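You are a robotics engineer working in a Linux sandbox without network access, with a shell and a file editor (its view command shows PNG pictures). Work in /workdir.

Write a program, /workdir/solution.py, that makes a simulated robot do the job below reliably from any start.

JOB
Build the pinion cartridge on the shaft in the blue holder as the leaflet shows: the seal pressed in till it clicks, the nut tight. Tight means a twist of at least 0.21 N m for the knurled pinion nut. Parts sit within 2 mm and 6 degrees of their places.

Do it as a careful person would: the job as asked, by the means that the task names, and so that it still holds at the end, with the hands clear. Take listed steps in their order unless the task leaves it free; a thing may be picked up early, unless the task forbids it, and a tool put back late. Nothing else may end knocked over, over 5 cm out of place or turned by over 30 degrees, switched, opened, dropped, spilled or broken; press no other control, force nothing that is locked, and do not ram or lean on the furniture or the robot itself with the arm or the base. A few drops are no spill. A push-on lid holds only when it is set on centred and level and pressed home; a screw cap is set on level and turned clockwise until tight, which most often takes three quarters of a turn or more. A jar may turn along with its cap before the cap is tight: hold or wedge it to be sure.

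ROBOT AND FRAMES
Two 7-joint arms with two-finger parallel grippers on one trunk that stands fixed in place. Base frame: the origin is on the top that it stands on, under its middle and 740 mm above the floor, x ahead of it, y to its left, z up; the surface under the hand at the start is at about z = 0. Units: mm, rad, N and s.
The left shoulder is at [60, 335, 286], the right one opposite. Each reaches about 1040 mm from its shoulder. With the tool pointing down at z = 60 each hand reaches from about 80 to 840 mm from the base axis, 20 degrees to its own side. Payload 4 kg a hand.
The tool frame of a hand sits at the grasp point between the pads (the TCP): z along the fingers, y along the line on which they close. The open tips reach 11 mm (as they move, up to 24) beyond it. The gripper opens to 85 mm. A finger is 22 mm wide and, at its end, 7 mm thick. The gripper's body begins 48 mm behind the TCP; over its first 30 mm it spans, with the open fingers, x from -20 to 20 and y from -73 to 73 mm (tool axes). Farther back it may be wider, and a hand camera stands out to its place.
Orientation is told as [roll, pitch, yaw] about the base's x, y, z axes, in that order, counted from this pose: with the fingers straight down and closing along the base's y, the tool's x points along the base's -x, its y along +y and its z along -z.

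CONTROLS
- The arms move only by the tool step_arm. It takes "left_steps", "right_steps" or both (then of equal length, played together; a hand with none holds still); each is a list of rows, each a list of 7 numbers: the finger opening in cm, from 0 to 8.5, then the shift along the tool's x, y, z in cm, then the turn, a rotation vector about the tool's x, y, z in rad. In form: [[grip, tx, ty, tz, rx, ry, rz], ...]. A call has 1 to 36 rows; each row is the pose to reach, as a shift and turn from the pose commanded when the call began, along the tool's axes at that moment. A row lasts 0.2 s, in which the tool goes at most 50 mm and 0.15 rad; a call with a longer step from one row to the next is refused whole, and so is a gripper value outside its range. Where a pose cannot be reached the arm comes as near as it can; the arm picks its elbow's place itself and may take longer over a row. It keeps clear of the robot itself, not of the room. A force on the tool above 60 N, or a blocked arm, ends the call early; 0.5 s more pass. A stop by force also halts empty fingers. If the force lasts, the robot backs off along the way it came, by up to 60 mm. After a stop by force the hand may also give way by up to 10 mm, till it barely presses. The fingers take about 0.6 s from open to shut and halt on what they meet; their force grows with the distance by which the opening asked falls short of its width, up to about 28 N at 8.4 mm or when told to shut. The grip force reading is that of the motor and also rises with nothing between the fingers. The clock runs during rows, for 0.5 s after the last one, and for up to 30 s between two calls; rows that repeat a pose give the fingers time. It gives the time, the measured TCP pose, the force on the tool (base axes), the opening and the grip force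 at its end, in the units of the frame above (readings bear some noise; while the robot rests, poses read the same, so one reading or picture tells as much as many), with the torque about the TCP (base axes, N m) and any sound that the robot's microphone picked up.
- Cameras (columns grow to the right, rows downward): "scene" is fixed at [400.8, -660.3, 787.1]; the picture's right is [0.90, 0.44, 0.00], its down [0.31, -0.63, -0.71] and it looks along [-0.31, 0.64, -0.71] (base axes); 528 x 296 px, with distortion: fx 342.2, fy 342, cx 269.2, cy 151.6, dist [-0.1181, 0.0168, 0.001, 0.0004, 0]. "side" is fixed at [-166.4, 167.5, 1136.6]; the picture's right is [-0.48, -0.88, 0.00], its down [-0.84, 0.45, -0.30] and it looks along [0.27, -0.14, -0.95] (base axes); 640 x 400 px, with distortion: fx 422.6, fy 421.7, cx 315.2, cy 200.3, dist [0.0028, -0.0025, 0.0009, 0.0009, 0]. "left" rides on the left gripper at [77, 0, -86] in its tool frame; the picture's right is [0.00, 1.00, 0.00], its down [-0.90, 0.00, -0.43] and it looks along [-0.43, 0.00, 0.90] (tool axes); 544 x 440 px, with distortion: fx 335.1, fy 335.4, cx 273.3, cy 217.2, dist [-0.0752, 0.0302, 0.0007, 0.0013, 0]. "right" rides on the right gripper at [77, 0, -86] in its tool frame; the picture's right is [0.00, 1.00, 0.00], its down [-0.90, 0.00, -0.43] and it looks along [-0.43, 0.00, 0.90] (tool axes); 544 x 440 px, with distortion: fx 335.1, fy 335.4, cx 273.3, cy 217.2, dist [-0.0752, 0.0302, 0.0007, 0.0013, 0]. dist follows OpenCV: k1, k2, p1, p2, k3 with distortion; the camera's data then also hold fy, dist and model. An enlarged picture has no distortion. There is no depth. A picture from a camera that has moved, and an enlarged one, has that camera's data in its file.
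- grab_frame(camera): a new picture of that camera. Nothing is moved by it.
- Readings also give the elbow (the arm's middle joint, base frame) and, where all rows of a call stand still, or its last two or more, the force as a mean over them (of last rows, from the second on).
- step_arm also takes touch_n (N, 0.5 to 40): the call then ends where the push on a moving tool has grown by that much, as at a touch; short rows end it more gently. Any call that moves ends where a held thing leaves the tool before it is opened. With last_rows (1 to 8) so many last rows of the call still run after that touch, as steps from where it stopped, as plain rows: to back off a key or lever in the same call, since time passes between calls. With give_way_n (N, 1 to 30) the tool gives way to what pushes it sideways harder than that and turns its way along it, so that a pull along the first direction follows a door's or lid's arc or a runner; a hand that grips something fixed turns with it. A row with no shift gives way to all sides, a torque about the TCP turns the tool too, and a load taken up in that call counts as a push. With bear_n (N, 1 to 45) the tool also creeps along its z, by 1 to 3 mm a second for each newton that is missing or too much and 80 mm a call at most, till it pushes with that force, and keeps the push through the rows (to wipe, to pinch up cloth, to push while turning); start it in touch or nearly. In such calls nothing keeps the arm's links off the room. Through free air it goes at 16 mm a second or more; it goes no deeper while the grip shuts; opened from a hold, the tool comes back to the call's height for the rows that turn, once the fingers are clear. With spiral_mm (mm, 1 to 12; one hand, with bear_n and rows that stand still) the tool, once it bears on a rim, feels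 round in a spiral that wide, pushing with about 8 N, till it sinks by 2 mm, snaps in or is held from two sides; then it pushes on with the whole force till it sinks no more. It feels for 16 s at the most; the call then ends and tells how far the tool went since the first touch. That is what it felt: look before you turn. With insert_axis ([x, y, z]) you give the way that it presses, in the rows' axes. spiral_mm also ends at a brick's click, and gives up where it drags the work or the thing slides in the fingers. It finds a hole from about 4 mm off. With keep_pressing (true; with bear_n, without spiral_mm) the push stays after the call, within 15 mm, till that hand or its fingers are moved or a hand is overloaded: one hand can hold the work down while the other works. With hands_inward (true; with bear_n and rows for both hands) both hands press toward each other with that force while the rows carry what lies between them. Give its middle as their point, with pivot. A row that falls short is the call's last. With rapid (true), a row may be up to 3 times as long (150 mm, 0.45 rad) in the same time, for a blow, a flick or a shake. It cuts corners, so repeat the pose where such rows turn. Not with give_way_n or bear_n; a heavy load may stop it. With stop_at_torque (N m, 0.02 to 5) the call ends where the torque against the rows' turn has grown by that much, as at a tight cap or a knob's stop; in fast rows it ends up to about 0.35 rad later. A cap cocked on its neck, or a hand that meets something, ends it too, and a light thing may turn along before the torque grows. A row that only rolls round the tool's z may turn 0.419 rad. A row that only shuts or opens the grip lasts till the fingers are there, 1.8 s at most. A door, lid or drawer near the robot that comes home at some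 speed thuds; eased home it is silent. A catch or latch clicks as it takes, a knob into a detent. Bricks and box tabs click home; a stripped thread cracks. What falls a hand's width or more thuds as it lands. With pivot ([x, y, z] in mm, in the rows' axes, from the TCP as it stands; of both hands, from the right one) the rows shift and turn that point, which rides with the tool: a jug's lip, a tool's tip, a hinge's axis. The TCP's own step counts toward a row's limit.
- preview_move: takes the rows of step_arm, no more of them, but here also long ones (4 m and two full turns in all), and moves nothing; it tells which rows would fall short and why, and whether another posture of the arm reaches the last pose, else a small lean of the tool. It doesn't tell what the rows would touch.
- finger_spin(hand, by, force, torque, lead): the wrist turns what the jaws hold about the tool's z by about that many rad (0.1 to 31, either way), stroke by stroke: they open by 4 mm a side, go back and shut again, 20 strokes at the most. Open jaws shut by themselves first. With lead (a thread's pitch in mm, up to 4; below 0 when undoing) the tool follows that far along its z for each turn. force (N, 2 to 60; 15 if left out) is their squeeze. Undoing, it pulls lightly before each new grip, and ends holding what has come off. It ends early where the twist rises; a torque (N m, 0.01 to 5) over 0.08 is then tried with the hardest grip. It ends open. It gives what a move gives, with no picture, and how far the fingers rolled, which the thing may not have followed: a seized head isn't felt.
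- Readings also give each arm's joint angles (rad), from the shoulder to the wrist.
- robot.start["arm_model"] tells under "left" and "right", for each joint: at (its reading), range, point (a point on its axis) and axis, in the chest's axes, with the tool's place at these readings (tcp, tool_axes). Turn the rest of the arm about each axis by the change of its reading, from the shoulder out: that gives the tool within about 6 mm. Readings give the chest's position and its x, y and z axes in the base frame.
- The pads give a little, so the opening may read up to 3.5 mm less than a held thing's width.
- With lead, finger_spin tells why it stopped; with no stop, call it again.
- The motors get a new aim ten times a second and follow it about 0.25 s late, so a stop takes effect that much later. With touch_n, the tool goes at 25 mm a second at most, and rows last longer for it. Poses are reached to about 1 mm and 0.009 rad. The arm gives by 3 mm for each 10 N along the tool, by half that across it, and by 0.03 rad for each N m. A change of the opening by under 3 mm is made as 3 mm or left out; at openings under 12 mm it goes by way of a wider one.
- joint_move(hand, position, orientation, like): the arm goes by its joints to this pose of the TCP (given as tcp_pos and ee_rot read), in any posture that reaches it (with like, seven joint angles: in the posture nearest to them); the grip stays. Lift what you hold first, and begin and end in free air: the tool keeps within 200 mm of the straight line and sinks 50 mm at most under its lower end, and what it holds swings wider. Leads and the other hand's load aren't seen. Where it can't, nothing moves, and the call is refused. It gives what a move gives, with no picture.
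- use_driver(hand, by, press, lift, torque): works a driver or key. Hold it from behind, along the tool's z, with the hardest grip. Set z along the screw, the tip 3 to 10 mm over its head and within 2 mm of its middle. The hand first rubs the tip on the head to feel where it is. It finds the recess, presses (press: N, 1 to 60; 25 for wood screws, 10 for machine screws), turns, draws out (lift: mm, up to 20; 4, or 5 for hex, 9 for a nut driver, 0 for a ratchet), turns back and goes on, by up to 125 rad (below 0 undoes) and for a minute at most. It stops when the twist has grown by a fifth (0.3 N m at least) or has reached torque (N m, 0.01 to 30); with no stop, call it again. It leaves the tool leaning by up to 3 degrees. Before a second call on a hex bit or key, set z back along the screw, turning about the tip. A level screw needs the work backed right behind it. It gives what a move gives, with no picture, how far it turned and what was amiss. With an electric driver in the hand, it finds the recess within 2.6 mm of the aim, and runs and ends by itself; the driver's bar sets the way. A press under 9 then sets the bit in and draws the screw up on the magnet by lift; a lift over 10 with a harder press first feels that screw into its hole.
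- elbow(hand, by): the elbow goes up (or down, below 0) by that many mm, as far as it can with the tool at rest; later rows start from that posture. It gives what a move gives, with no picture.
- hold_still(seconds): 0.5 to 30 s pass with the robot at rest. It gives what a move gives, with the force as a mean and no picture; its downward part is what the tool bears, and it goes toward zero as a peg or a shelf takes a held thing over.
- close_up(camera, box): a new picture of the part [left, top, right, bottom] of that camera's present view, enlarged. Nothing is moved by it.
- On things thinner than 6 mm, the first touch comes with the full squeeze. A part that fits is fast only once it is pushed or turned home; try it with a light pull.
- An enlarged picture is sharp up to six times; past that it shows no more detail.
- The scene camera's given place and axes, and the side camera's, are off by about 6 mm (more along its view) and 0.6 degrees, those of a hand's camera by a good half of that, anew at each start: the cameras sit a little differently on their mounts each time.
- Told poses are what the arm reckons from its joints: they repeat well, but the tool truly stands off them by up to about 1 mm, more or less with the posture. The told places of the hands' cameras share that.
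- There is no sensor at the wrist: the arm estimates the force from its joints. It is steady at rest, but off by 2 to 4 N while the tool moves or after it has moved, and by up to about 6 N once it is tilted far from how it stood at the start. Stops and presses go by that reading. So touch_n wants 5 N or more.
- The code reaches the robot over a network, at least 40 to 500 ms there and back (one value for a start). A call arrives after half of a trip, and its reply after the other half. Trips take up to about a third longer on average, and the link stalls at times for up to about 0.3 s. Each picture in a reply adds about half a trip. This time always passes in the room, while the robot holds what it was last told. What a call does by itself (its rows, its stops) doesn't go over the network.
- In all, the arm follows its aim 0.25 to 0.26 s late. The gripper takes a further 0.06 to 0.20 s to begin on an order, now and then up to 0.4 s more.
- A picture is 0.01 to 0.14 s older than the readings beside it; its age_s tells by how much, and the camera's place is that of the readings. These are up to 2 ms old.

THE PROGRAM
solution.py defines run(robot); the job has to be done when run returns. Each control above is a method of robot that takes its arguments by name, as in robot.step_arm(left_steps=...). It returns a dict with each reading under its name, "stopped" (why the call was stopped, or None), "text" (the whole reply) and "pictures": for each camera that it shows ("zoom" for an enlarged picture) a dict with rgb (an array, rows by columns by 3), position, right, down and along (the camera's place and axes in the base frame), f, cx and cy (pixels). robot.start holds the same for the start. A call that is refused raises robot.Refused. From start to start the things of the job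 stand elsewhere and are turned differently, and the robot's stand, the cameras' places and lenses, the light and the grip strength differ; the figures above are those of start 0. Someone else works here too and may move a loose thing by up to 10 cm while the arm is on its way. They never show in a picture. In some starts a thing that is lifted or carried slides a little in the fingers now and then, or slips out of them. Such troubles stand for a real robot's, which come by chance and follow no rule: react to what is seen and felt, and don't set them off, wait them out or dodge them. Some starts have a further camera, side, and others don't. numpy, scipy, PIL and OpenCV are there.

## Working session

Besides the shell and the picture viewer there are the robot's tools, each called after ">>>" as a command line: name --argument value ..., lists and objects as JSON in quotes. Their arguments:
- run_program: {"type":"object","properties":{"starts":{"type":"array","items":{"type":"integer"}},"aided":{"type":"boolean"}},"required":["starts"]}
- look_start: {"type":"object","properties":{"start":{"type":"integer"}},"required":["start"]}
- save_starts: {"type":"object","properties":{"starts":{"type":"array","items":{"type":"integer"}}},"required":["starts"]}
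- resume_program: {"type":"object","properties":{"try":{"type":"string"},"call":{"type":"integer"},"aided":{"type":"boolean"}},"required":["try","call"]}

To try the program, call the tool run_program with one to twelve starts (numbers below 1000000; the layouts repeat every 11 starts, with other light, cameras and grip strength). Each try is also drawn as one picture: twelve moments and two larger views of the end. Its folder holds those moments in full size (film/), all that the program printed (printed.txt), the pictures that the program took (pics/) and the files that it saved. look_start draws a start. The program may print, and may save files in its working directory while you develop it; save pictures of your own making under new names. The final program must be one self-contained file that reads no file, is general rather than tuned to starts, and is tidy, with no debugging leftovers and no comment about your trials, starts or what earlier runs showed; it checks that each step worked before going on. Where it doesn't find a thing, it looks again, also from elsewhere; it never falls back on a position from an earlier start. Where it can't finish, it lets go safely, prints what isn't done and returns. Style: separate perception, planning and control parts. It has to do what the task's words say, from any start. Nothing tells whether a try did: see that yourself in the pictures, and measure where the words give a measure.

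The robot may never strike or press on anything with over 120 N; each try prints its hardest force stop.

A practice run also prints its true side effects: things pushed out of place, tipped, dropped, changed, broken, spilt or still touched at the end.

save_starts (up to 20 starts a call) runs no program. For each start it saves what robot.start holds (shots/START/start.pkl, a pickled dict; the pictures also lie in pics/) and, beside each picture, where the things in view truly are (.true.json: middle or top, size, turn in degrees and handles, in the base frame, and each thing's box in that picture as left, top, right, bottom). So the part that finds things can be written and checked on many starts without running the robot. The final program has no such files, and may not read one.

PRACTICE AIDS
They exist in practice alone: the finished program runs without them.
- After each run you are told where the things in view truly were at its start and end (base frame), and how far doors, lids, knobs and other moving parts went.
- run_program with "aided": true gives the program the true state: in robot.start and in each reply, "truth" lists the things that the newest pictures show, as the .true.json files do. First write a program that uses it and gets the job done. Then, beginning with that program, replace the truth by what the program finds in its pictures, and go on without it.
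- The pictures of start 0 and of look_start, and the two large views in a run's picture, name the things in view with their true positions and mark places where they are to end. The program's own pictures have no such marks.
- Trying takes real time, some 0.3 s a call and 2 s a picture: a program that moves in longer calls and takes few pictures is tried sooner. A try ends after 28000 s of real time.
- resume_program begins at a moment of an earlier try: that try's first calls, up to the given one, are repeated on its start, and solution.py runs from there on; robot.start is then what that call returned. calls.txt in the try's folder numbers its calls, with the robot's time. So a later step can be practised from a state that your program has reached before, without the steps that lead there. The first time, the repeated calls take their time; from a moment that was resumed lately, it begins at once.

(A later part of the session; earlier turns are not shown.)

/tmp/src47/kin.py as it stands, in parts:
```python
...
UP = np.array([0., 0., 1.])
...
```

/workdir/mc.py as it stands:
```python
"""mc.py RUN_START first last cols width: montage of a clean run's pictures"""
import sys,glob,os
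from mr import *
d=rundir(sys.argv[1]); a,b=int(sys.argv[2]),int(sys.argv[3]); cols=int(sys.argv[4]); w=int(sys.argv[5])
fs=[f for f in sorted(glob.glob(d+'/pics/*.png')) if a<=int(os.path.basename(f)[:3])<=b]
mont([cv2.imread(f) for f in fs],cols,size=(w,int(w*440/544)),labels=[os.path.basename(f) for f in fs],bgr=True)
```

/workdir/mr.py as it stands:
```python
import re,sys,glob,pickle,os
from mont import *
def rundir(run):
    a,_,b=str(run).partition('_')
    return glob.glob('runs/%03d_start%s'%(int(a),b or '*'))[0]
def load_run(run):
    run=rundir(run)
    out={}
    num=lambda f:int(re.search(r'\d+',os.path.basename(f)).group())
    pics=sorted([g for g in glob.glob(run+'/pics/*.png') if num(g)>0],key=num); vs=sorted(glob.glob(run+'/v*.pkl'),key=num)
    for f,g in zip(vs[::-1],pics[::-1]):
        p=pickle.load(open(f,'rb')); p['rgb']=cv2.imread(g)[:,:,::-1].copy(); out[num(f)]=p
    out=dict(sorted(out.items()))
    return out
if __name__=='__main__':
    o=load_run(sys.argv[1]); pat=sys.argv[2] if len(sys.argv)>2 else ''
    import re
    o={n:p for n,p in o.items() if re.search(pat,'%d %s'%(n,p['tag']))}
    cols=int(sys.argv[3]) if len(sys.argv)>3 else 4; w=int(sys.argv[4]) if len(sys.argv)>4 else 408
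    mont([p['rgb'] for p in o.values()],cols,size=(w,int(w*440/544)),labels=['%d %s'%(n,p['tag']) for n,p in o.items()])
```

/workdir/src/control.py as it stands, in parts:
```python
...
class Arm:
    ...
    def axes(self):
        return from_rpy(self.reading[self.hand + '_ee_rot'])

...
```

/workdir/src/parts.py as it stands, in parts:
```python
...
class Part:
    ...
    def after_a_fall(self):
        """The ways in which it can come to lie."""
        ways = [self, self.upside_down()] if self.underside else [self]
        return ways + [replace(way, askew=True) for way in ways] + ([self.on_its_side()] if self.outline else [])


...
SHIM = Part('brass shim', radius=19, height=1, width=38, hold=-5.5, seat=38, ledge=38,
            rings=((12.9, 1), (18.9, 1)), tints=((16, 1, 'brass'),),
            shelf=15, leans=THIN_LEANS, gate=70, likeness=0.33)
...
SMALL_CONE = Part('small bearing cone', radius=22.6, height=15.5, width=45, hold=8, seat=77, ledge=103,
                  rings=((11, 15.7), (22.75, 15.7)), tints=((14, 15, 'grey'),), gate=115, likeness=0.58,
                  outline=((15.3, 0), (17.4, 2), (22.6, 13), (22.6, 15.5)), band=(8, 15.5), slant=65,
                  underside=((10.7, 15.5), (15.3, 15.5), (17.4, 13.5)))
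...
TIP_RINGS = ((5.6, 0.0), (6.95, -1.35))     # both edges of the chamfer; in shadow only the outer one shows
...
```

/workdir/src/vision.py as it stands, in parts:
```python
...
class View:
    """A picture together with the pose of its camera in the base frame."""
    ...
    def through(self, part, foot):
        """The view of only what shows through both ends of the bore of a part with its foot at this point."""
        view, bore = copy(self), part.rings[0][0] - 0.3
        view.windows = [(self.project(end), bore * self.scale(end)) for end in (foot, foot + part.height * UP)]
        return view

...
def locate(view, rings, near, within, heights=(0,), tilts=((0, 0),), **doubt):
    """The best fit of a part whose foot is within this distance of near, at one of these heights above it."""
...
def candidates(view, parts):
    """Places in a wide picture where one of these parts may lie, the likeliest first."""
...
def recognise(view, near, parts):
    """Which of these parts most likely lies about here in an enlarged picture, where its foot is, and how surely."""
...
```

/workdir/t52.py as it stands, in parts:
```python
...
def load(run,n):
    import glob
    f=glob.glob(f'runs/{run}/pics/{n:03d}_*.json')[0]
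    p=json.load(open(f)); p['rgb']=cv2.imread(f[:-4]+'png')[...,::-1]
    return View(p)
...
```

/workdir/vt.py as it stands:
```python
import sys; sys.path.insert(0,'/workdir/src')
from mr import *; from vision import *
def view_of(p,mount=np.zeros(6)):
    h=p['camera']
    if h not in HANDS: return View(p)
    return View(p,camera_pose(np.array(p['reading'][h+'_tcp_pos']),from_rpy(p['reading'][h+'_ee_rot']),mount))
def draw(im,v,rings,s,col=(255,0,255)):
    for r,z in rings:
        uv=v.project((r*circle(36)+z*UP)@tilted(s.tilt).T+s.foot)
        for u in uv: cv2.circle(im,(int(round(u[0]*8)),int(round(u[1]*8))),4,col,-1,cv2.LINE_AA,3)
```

```bash
cd /workdir && python3 mc.py 62_3005 346 482 7 185
```

```text
(no output)
```

View /workdir/m.png

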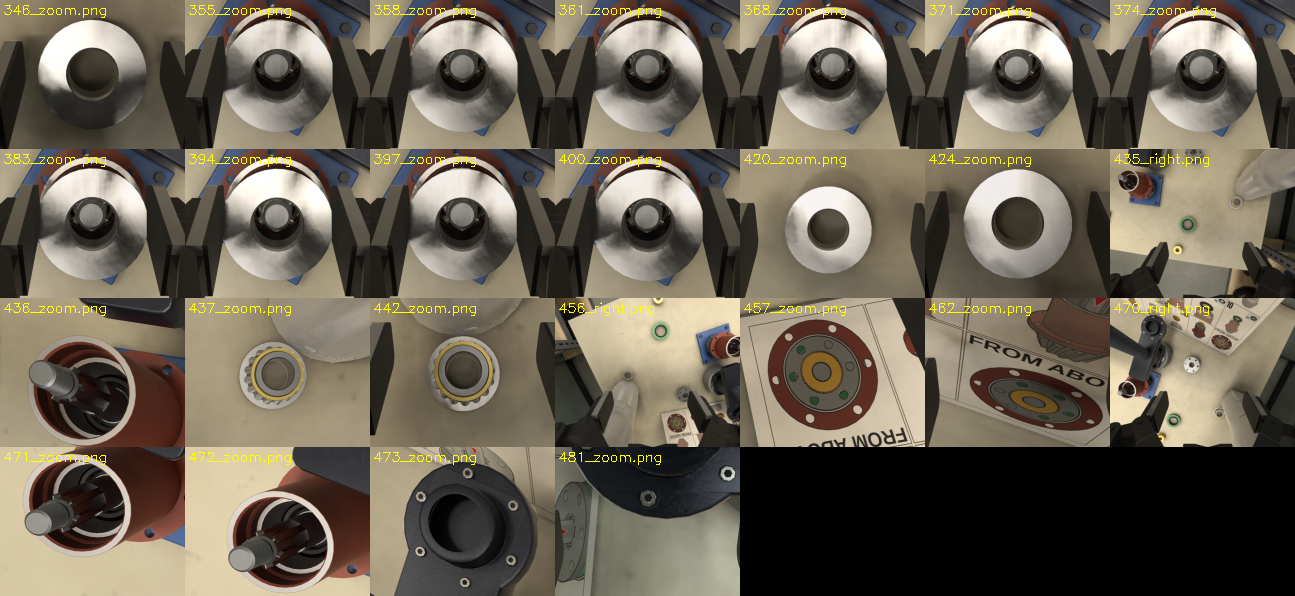

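```bash
cd /workdir && cat > t67.py <<'EOF'
from vt import *
import json,vision,sys; vision.log=lambda *a:None
from PIL import Image
def V(d,n,kind='zoom'):
    f=glob.glob(rundir(d)+'/pics/%03d_*.json'%n)[0]
    j=json.load(open(f)); j['rgb']=np.array(Image.open(f[:-4]+'png').convert('RGB')); return View(j)
def mid(v,z):
    h,w=v.rgb.shape[:2]; r=v.axes@[(w/2-v.lens["cx"])/v.lens["f"],(h/2-v.lens["cy"])/v.lens["f"],1]; return v.eye+r*(v.eye[2]-z)/-r[2]
if __name__=='__main__':
  for part,ns in ((SHIM,(69,73,76,80,84,87,91,119,123,126)),(SMALL_CONE,(355,358,361,368,371,374,383,394,397,400))):
    for n in ns:
        v=V('62_3005',n); c=mid(v,138+part.height)
        held=locate(v,part.rings,c-part.height*UP,8,(0,-4,4),rise=4,sway=0.05)
        tip=locate(v.through(part,held.foot),TIP_RINGS,held.foot*[1,1,0]+132*UP,3,rise=0.3)
        print(n,v.eye.round(1),np.degrees(np.arccos(-v.axes[2,2])).round(1),'held',held.foot.round(2),np.degrees(held.tilt).round(1),held.ring_match.round(2),'tip',tip.foot[:2].round(2),tip.ring_match.round(2),'miss',(tip.foot-held.foot)[:2].round(2))
EOF
python3 t67.py; awk '$1>=312 && $1<=392 {printf "%s:%s:%s ", $1,$2,substr($4,1,2)}' runs/062_start3005/calls.txt; python3 mc.py 62_3005 54 141 7 185
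```

```text
69 [103.9 -12.1 272.5] 4.4 held [125.   -22.57 144.14] [-7.6  6.3] [0.93 0.58] tip [123.9  -22.08] [0.57 0.75] miss [-1.09  0.49]
73 [103.1 -10.9 269.3] 4.4 held [124.04 -21.37 141.72] [-8.5  7.5] [0.94 0.75] tip [123.59 -21.77] [0.56 0.84] miss [-0.45 -0.4 ]
76 [102.5 -11.7 272.1] 4.4 held [123.58 -22.19 143.87] [-8.1  6.5] [0.95 0.64] tip [123.93 -22.11] [0.72 0.86] miss [0.34 0.08]
80 [102.  -10.7 272.5] 4.4 held [123.1  -21.24 144.04] [-8.2  6.2] [0.96 0.62] tip [123.84 -21.92] [0.74 0.83] miss [ 0.74 -0.67]
84 [101.6 -10.3 272.6] 4.4 held [122.73 -20.85 143.87] [-7.5  5.9] [0.95 0.55] tip [123.7  -22.17] [0.75 0.85] miss [ 0.97 -1.32]
87 [101.1 -11.3 271.9] 4.4 held [122.09 -21.88 143.55] [-7.5  5.9] [0.93 0.63] tip [123.6  -21.99] [0.7  0.84] miss [ 1.51 -0.11]
91 [102.1 -10.7 272.9] 4.4 held [123.25 -21.21 143.66] [-6.8  5.1] [0.89 0.54] tip [123.91 -22.05] [0.72 0.86] miss [ 0.66 -0.84]
119 [102.8 -17.3 272.7] 4.7 held [122.91 -21.4  141.98] [-1.8  0.8] [0.98 0.82] tip [123.72 -21.35] [0.88 0.75] miss [0.81 0.05]
123 [103.5 -17.4 269.4] 4.7 held [123.62 -21.5  138.76] [-1.8  0.9] [0.98 0.81] tip [123.68 -21.  ] [0.94 0.82] miss [0.06 0.5 ]
126 [103.4 -17.2 269.9] 4.7 held [123.58 -21.31 139.19] [-1.8  0.8] [0.98 0.83] tip [123.78 -21.48] [0.91 0.82] miss [ 0.2  -0.18]
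355 [102.4 -28.4 284.6] 4.6 held [119.27 -15.34 131.96] [-1.4  2.9] [0.88 0.8 ] tip [118.3 -16.5] [0.53 0.55] miss [-0.97 -1.16]
358 [102.3 -28.9 283.9] 4.6 held [119.19 -15.86 131.28] [-1.4  2.9] [0.9  0.82] tip [118.2  -16.43] [0.52 0.59] miss [-0.98 -0.56]
361 [102.2 -29.  283.6] 4.6 held [119.09 -15.95 130.97] [-1.4  2.9] [0.87 0.84] tip [118.16 -16.44] [0.54 0.61] miss [-0.92 -0.49]
368 [102.5 -29.5 284.8] 4.6 held [119.42 -16.5  132.28] [-1.4  2.8] [0.87 0.78] tip [118.35 -16.61] [0.54 0.64] miss [-1.08 -0.11]
371 [101.3 -28.8 283.7] 4.6 held [118.16 -15.78 131.2 ] [-1.4  2.9] [0.85 0.8 ] tip [118.03 -16.51] [0.53 0.61] miss [-0.13 -0.73]
374 [101.6 -29.1 284.2] 4.6 held [118.47 -16.05 131.64] [-1.3  2.8] [0.88 0.84] tip [118.11 -16.52] [0.54 0.59] miss [-0.36 -0.47]
383 [101.6 -30.  284.6] 4.5 held [118.35 -16.27 132.15] [-1.2  2.5] [0.85 0.81] tip [117.74 -16.84] [0.52 0.6 ] miss [-0.61 -0.57]
394 [101.  -30.  284.4] 4.4 held [118.01 -16.01 131.99] [-0.8  2.4] [0.91 0.79] tip [117.34 -16.41] [0.56 0.64] miss [-0.68 -0.41]
397 [101.6 -30.  283.6] 4.4 held [118.65 -15.95 131.17] [-0.8  2.4] [0.9  0.79] tip [117.22 -16.45] [0.53 0.56] miss [-1.43 -0.5 ]
400 [100.6 -29.7 283.3] 4.4 held [117.64 -15.68 130.87] [-0.7  2.4] [0.87 0.82] tip [117.17 -16.44] [0.53 0.61] miss [-0.47 -0.76]
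312:557.9:cl 313:560.3:st 314:561.6:ho 315:561.9:cl 316:564.7:st 317:572.8:st 318:574.5:st 319:577.2:st 320:578.6:ho 321:578.9:cl 322:581.3:st 323:582.6:ho 324:583.1:cl 325:585.5:st 326:586.8:ho 327:587.1:cl 328:589.9:st 329:598.0:st 330:599.8:st 331:603.9:st 332:605.2:st 333:607.8:st 334:609.1:ho 335:609.5:cl 336:612.3:st 337:620.4:st 338:622.2:st 339:626.3:st 340:627.8:st 341:631.8:st 342:633.3:st 343:636.1:st 344:637.4:ho 345:637.7:cl 346:640.0:st 347:641.3:ho 348:641.6:cl 349:644.0:st 350:645.3:ho 351:645.7:cl 352:648.6:st 353:656.5:st 354:658.4:st 355:662.4:st 356:663.9:st 357:668.0:st 358:669.4:st 359:672.2:st 360:674.4:st 361:676.0:jo 362:678.3:jo 363:680.1:st 364:682.7:st 365:684.1:st 366:685.3:st 367:687.1:st 368:690.1:jo 369:691.4:ho 370:691.8:cl 371:693.1:st 372:695.0:st 373:696.3:ho 374:696.6:cl 375:698.2:st 376:700.4:st 377:702.6:st 378:704.4:jo 379:706.0:st 380:707.4:st 381:709.3:st 382:710.9:jo 383:712.3:ho 384:712.6:gr 385:717.1:cl 386:718.6:cl 387:721.5:st 388:723.8:jo 389:725.9:jo 390:727.1:ho 391:727.4:cl 392:730.5:st 
```

View /workdir/m.png

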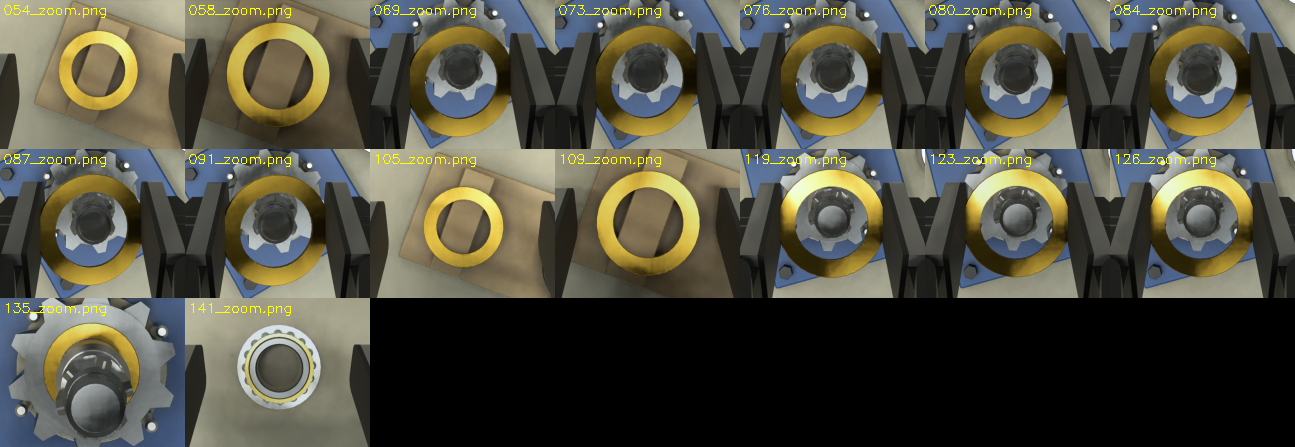

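```bash
cd /workdir && cat > t68.py <<'EOF'
from t67 import *
ways=SMALL_CONE.after_a_fall()
for n in (435,456,470,488,500,515,527):
    v=V('62_3005',n); c=candidates(v,ways); out=[]
    for f in c:
        if all(np.hypot(*(f-g)[:2])>22 for g in out): out.append(f)
    print(n,v.eye.round(0),[tuple(f[:2].round(0).astype(int).tolist()) for f in out])
for n in (436,437,442,457,462,471,472,473,481,489,490,491,492,493,494,501,509,516,521,528,529,530,536):
    v=V('62_3005',n); c=mid(v,15); o=[]
    for w in ways:
        p,f,s=recognise(v,c,[w]); o.append('%.2f(z%.0f)'%(s,f[2]))
    print(n,c[:2].round(0),*o)
print([(w.turn,w.askew) for w in ways])
EOF
python3 t68.py;  python3 mc.py 62_3005 488 536 8 160
```

```text
435 [180. 195. 394.] [(91, -64), (219, 151), (122, 299), (33, -57), (310, 127), (109, 16), (0, 150), (241, 457), (306, 460)]
456 [206. 190. 386.] [(213, 143), (-133, 183), (117, 295), (-119, 165), (77, -64), (110, 12), (-23, 28), (-169, 11), (-176, -31), (-72, 49)]
470 [-63. 158. 414.] [(214, 143), (172, -46), (-84, -40), (115, 297), (-131, 197), (-126, 117), (-34, 144), (-191, 94), (-6, 124), (102, 15)]
488 [  30. -103.  394.] [(145, 13), (229, -231), (244, -177), (95, -38), (-15, -43), (291, -281), (134, -10), (152, -64), (-136, -453), (-228, -526), (321, -436), (84, -68)]
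500 [-51. 195. 396.] [(209, 141), (-84, -57), (153, -77), (122, 299), (-129, 191), (-29, 146), (-150, 107), (16, 30), (310, 124)]
515 [ -14. -115.  355.] [(229, -233), (147, 13), (172, -8), (-130, -60), (19, -28), (-271, -146), (289, -94), (173, -123)]
527 [234.  -8. 405.] [(222, 143), (92, -12), (232, -232), (-83, -53), (313, 116), (240, -178), (362, -260), (-15, 137)]
436 [ 90. -66.] -0.12(z-1) -0.01(z-1) -0.21(z8) -0.12(z3) 0.33(z0)
437 [122. 299.] 0.19(z-7) 0.76(z-6) -0.18(z-6) 0.68(z-3) 0.64(z0)
442 [123. 299.] 0.25(z-9) 0.72(z-6) 0.25(z11) 0.51(z3) 0.56(z0)
457 [-134.  182.] -0.01(z5) -0.23(z-1) -0.17(z10) -0.06(z5) 0.62(z0)
462 [-133.  186.] -0.06(z-2) -0.06(z-3) -0.15(z7) -0.13(z2) 0.11(z0)
471 [174. -46.] -0.05(z0) -0.03(z1) -0.20(z9) -0.14(z5) 0.33(z0)
472 [153. -65.] -0.10(z-2) -0.05(z1) -0.15(z-1) -0.19(z8) 0.32(z0)
473 [-86. -42.] -0.08(z-5) 0.05(z2) -0.17(z9) -0.12(z5) 0.62(z0)
481 [-84. -50.] -0.19(z-1) -0.16(z-3) -0.33(z8) -0.28(z9) 0.31(z0)
489 [-15. -43.] -0.18(z-0) -0.10(z-1) -0.29(z8) -0.21(z7) 0.47(z0)
490 [ 293. -283.] -0.20(z0) -0.16(z-3) -0.35(z6) -0.29(z8) 0.22(z0)
491 [ 210. -263.] -0.19(z-1) -0.15(z4) -0.26(z5) -0.25(z8) 0.43(z0)
492 [154. -63.] -0.17(z1) -0.13(z-3) -0.30(z9) -0.21(z5) 0.38(z0)
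493 [-137. -452.] -0.20(z3) -0.14(z1) -0.35(z13) -0.26(z7) 0.28(z0)
494 [ 320. -434.] -0.25(z0) -0.19(z0) -0.38(z7) -0.28(z7) 0.30(z0)
501 [-82. -51.] -0.07(z1) -0.04(z-1) -0.17(z5) -0.17(z6) 0.61(z0)
509 [-85. -66.] -0.25(z0) -0.19(z1) -0.39(z9) -0.31(z6) 0.33(z0)
516 [147.  12.] -0.06(z1) -0.02(z-4) -0.19(z11) -0.08(z4) 0.63(z0)
521 [147.  14.] -0.19(z-3) -0.14(z1) -0.33(z10) -0.21(z7) 0.11(z0)
528 [-82. -53.] -0.16(z1) -0.13(z-1) -0.33(z13) -0.26(z10) 0.47(z0)
529 [ 362. -261.] -0.20(z-2) -0.15(z-3) -0.29(z5) -0.24(z8) 0.32(z0)
530 [ 74. -11.] -0.06(z-1) -0.03(z-2) -0.24(z8) -0.17(z10) 0.64(z0)
536 [90. -7.] -0.11(z-1) -0.38(z2) -0.53(z7) -0.51(z9) 0.22(z0)
[(0.0, False), (112, False), (0.0, True), (112, True), (75, False)]
```

View /workdir/m.png

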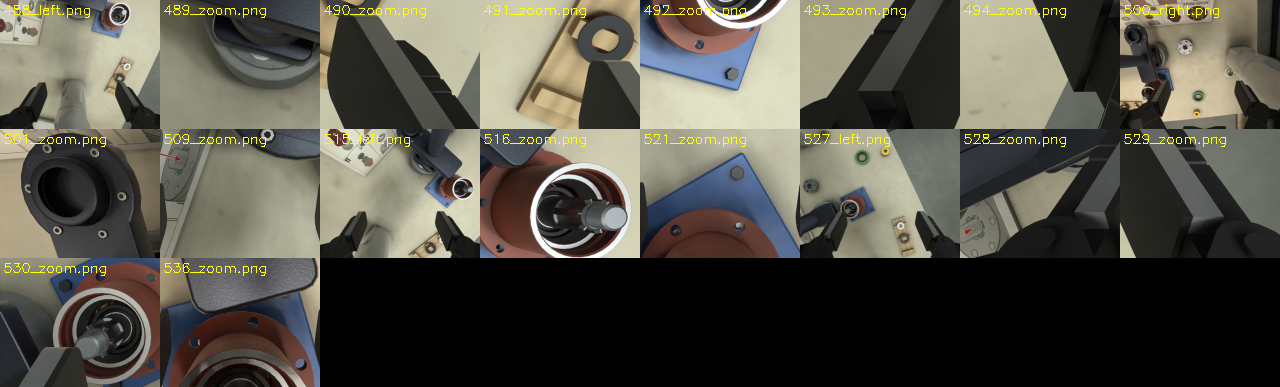

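```bash
cd /workdir && grep -h -B4 "TROUBLE.*met something" runs/057_*/log.txt runs/046_*/log.txt | grep "^pick\|touch_n\|TROUBLE" | cut -c1-190; python3 - <<'EOF'
import glob,json,os,numpy as np
for f in sorted(glob.glob('/workdir/runs/062_start3007/pics/*.json')):
    n=int(os.path.basename(f)[:3]); j=json.load(open(f))
    if 95<n<215 and 'zoom' in f and j['position'][2]<230: print(n,j['position'],round(np.degrees(np.arctan2(j['right'][1],j['right'][0]))),round(np.degrees(np.arccos(-j['along'][2]))),end=' | ')
EOF
python3 mc.py 62_3007 110 200 8 160
```

```text
   92 step_arm left {'touch_n': 6.0} t 132.9 [139.1, -232.3, 45.3] [0.002, 0.522, 2.274] F [0.8, 0.0, -0.9] w 58.1 0.1 stopped in row 4 (left hand): the force on the tool changed by as much 
TROUBLE fit the large bearing cone the fingers met something on the way down 
   104 step_arm left {'touch_n': 6.0} t 150.5 [138.1, -230.6, 46.9] [-0.005, 0.595, 2.271] F [0.4, -0.2, -1.9] w 58.1 0.1 stopped in row 3 (left hand): the force on the tool changed by as mu
TROUBLE fit the large bearing cone the fingers met something on the way down 
99 [149.7, -246.6, 199.1] -150 8 | 103 [145.4, -243.7, 136.7] -150 9 | 139 [230.2, -109.0, 193.1] 110 5 | 152 [227.3, -107.3, 192.7] 110 4 | 166 [226.1, -104.2, 193.0] 100 5 | 179 [226.4, -104.1, 193.3] 100 5 | 192 [227.5, -110.3, 192.8] 120 4 | 206 [232.8, -115.7, 193.1] 140 4 | 210 [232.8, -116.3, 138.4] 140 4 | 
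```

View /workdir/m.png

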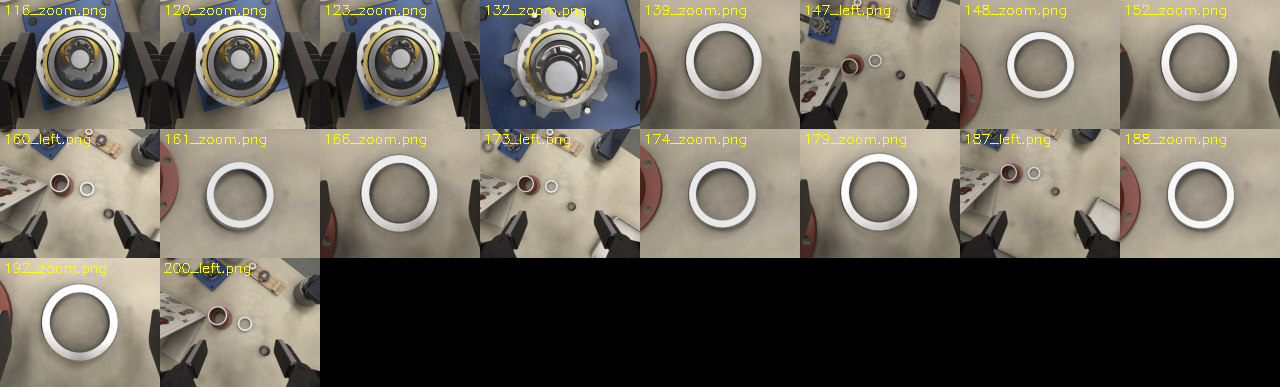

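```bash
cd /workdir && md5sum solution.py old/solution_062.py && wc -l solution.py src/*.py && ls runs | tail -15 && cat runs/062_start3002/printed.txt
```

```text
3104ec8877bc599fdef9abf6d90ac370  solution.py
3104ec8877bc599fdef9abf6d90ac370  old/solution_062.py
  2014 solution.py
   167 src/bench.py
   197 src/control.py
   103 src/dbg.py
   112 src/exp1.py
    31 src/exp10.py
    22 src/exp11.py
    33 src/exp12.py
    25 src/exp13.py
    58 src/exp14.py
     8 src/exp15.py
    63 src/exp16.py
    83 src/exp17.py
    56 src/exp18.py
    31 src/exp19.py
    56 src/exp2.py
    69 src/exp20.py
    34 src/exp21.py
    43 src/exp22.py
    11 src/exp23.py
    42 src/exp3.py
    47 src/exp4.py
     8 src/exp5.py
    18 src/exp6.py
     7 src/exp7.py
    37 src/exp8.py
    51 src/exp9.py
   416 src/job.py
   109 src/kin.py
   149 src/parts.py
   242 src/plan.py
   165 src/scout.py
   222 src/tactics.py
   353 src/vision.py
  5082 total
060_start2003
060_start2007
061_start2007
062_start3001
062_start3002
062_start3003
062_start3004
062_start3005
062_start3006
062_start3007
062_start3008
062_start3009
062_start3010
062_start3011
062_start3012
Trying to fit the large bearing cup: the large bearing cup slipped out of the fingers.
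Trying to fit the bearing cage: it is no longer where it was.
Trying to fit the small bearing cup: the small bearing cup slipped out of the fingers.
Trying to fit the oil seal: the oil seal slipped out of the fingers.
Trying to fit the drive flange: the drive flange slipped out of the fingers.
Trying to fit the washer: the washer slipped out of the fingers.
Trying to fit the washer: it was not found.
Trying to fit the washer: it was not found.
Trying to fit the washer: it was not found.
Trying to fit the washer: it was not found.
Trying to fit the washer: it was not found.
Trying to fit the washer: it was not found.
Trying to fit the washer: it was not found.
Not done: fit the washer, fit the nut, tighten the nut.
```

```bash
cd /workdir && cat src/scout.py
```

```text
from control import *
from vision import *
from tactics import *


class Scout:
    """Takes the hands, and with them the cameras, to where they are needed."""

    def __init__(self, robot, planner, arms, bench, tactics):
        self.robot, self.planner, self.arms, self.bench, self.tactics = robot, planner, arms, bench, tactics
        self.mounts = {}

    def go(self, arm, postures):
        """Take the arm to the first of these postures, after moving the other one out of the way of all."""
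        idle = self.arms[HANDS[arm.hand == 'left']]
        way = np.linspace(self.planner.posture[arm.hand], postures[0], 5)
        for rest in self.planner.rests(idle.hand, np.vstack([way[1:], postures]))[:4]:
            with suppress(Trouble):
                idle.travel(rest)
                break
        arm.travel(postures[0])

    def take(self, stances, opening=None):
        """Go to the start of the best stance to which there is a way; returns its arm and the stance."""
        for _ in range(min(len(stances), 5)):
            stance = min(stances, key=self.planner.effort)
            arm = self.arms[stance.hand]
            try:
                arm.grip(arm.opening if opening is None else opening)
                self.go(arm, stance.postures)
                return arm, stance
            except Dropped:
                raise
            except Trouble:
                log('take failed', sys.exc_info()[1], stance.postures[0])  # dbg
                self.planner.missed.append(stance.postures[0])
        raise Trouble('no arm can get there')

    def reach(self, stances, opening):
        """Like take, for an empty hand, whose camera is calibrated first if need be."""
        if stances and stances[0].hand not in self.mounts:
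            self.calibrate(stances[0].hand)
        return self.take(stances, opening)

    def look(self, arm, point=None, radius=None):
        """A picture from the resting hand; enlarged about a point if one is given."""
        arm.call('hold_still', seconds=0.5)
        return self.picture(arm, point, radius)

    def picture(self, arm, point=None, radius=None):
        pose = camera_pose(arm.tcp, arm.axes, self.mounts.get(arm.hand, np.zeros(6)))
        if point is None:
            return View(self.robot.grab_frame(camera=arm.hand)['pictures'][arm.hand], pose)
        whole = View(self.robot.start['pictures'][arm.hand], pose)
        size = np.array(whole.rgb.shape[1::-1])
        half = size / 2 * np.clip(2 * radius * whole.scale(point) / size[1], 1 / 6, 0.99)
        middle = np.clip(whole.project(point), half, size - half)
        box = [int(round(v)) for v in (*(middle - half), *(middle + half))]
        return View(self.robot.close_up(camera=arm.hand, box=box)['pictures']['zoom'], pose)

    def outlooks(self, hand):
        """Random postures from which the hand's camera looks down on the bench, with the camera's poses."""
        planner, kin, count = self.planner, self.planner.arms[hand], 1500
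        draw = planner.random.uniform
        tcp = draw((*planner.room[0], 235), (*planner.room[1], 310), (count, 3))
        axes = rot(draw(-np.pi, np.pi, (count, 1)) * UP) @ TOOL_DOWN @ rot(draw(0.15, 0.7, (count, 1)) * [0, 1, 0])
        reach = np.linalg.norm(tcp - kin.hand * axes[:, :, 2] - kin.shoulder, axis=1)
        q = kin.seeds(tcp, axes, *np.zeros((2, count)))[(reach > 250) & (reach < 710)]
        q = q[kin.slack(q) > 0.15]
        q = q[planner.gap(hand, q, hand_balls(85), np.vstack([planner.things, planner.tower]), table=True) > 30]
        _, _, tcp, axes = kin.forward(q)
        return q, tcp + axes @ CAMERA_PLACE, axes @ CAMERA_AXES

    def chances(self, eyes, cameras, spots, hand=None):
        """The chance that a thing at each spot is made out from each camera pose; with hand, past the robot too."""
        rays = spots - eyes[:, None]
        x, y, z = np.moveaxis(rays @ cameras, -1, 0)
        framed = (np.abs(x) < 0.72 * z) & (y > -0.56 * z) & ((y < 0.08 * z) | (y < 0.42 * z) & (np.abs(x) < 0.22 * z))
        chance = framed * np.interp(-unit(rays)[..., 2], np.cos(np.radians([48, 38, 24])), [0, 0.5, 0.92])
        if hand:
            idle = HANDS[hand == 'left']
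            bodies = np.vstack([self.planner.body(idle, self.planner.posture[idle]), MAST_BALLS])
            posts = np.vstack([self.planner.fixed_posts, self.planner.tower])
            for eye, row in zip(eyes, chance):
                line = eye + np.linspace(0.1, 0.97, 12)[:, None] * (spots[row > 0] - eye)[:, None]
                row[row > 0] *= np.minimum(post_gap(line, posts).min((1, 2)), ball_gap(line, bodies).min((1, 2))) > 15
        return chance

    def next_outlook(self, spots, weights):
        """Move one of the cameras to where it stands to find the most for the way; returns its arm."""
        planner, options = self.planner, []
        for hand in HANDS:
            q, eyes, cameras = self.outlooks(hand)
            way = 1.5 + planner.travel(q, planner.posture[hand])
            best = np.argsort(-(self.chances(eyes, cameras, spots) @ weights) / way)[:40]
            gains = self.chances(eyes[best], cameras[best], spots, hand) @ weights / way[best]
            options += [(gain, hand, posture) for gain, posture in zip(gains, q[best])]
        for _, hand, posture in sorted(options, key=lambda option: -option[0])[:10]:
            with suppress(Trouble):
                self.arms[hand].grip(85)
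                self.go(self.arms[hand], posture[None])
                return self.arms[hand]
        raise Trouble('there is no place to look from')

    def scan(self, arm, view, parts):
        """Take a close look at whatever in the view may be one of these parts, and note where they lie."""
        bench, tried = self.bench, []
        for near in candidates(view, bench.ways_to_lie(parts)):
            known = tried + list(bench.places.values())
            if any(np.hypot(*(near - foot)[:2]) < 22 for foot in known) or not bench.may_hold_part(near):
                continue
            tried.append(near)
            ways = bench.ways_to_lie(LEAFLET_ORDER, near)
            part, foot, score = recognise(self.picture(arm, near + 15 * UP, 48), near, ways)
            if score > (0.85 if part in bench.places else 0.52) and part not in bench.fitted:
                fallen = part in bench.first_places and foot[2] < part.shelf / 2
                bench.note(part, view.level(foot, 6.0 if part.askew else 0.0 if fallen else part.shelf))
            if all(part in bench.places for part in parts):
                return

    def search(self, parts, views=12):
        """Look over the bench, from one place after another, till the holder and these parts are found."""
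        bench = self.bench
        spots = np.mgrid[-150:520:30, -900:901:30, 10:11].reshape(3, -1).T.astype(float)
        spots = spots[post_gap(spots, self.planner.fixed_posts).min(1) > 15]
        unseen = np.ones(len(spots))
        for _ in range(views):
            missing = [part for part in parts if part not in bench.places]
            if bench.tip is not None and not missing:
                return
            weights = unseen * bench.likelihood(spots, missing)
            wanted = weights > 0.02 * weights.max()
            arm = self.next_outlook(spots[wanted], weights[wanted])
            view = self.look(arm)
            holder = find_holder(view) if bench.tip is None else None
            log('survey', arm.hand, view.eye, holder)  # dbg
            if holder:
                bench.note_holder(*holder)
            self.scan(arm, view, missing)
            unseen *= 1 - self.chances(view.eye[None], view.axes[None], spots, arm.hand)[0]

    def calibrate(self, hand):
        """Learn how the hand's camera sits, from several views of the shaft's tip, if that is within its reach."""
        stances = self.tactics.round_tip(hand)
        if not stances:
            return
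        arm, stance = self.take(stances, 85)
        tip, shots = self.bench.tip, []
        for k, (tcp, axes) in enumerate(zip(stance.points, stance.turns)):
            arm.move(tcp, axes)
            if k == 2:
                continue
            view = self.look(arm, tip, 18 if shots else 30)
            seen = locate(view, TIP_RINGS[:1], tip, 8 if shots else 16, (-5, 0, 5), rise=10)
            log('calib', seen.foot, seen.match)  # dbg
            if seen.match > 0.7:
                tip = seen.foot
                shots.append((arm.tcp, arm.axes, (seen.foot - view.eye) @ view.axes))
        mount, tip, agreeing = fit_mount(shots) if shots else (None, None, 0)
        log('calibrated', hand, len(shots), mount, tip, agreeing)  # dbg
        if agreeing < 5:
            raise Trouble("the shaft's tip did not show clearly")
        self.mounts[hand] = mount
        self.bench.tip = np.append(tip[:2], SHAFT_TOP)
        self.bench.update()
```

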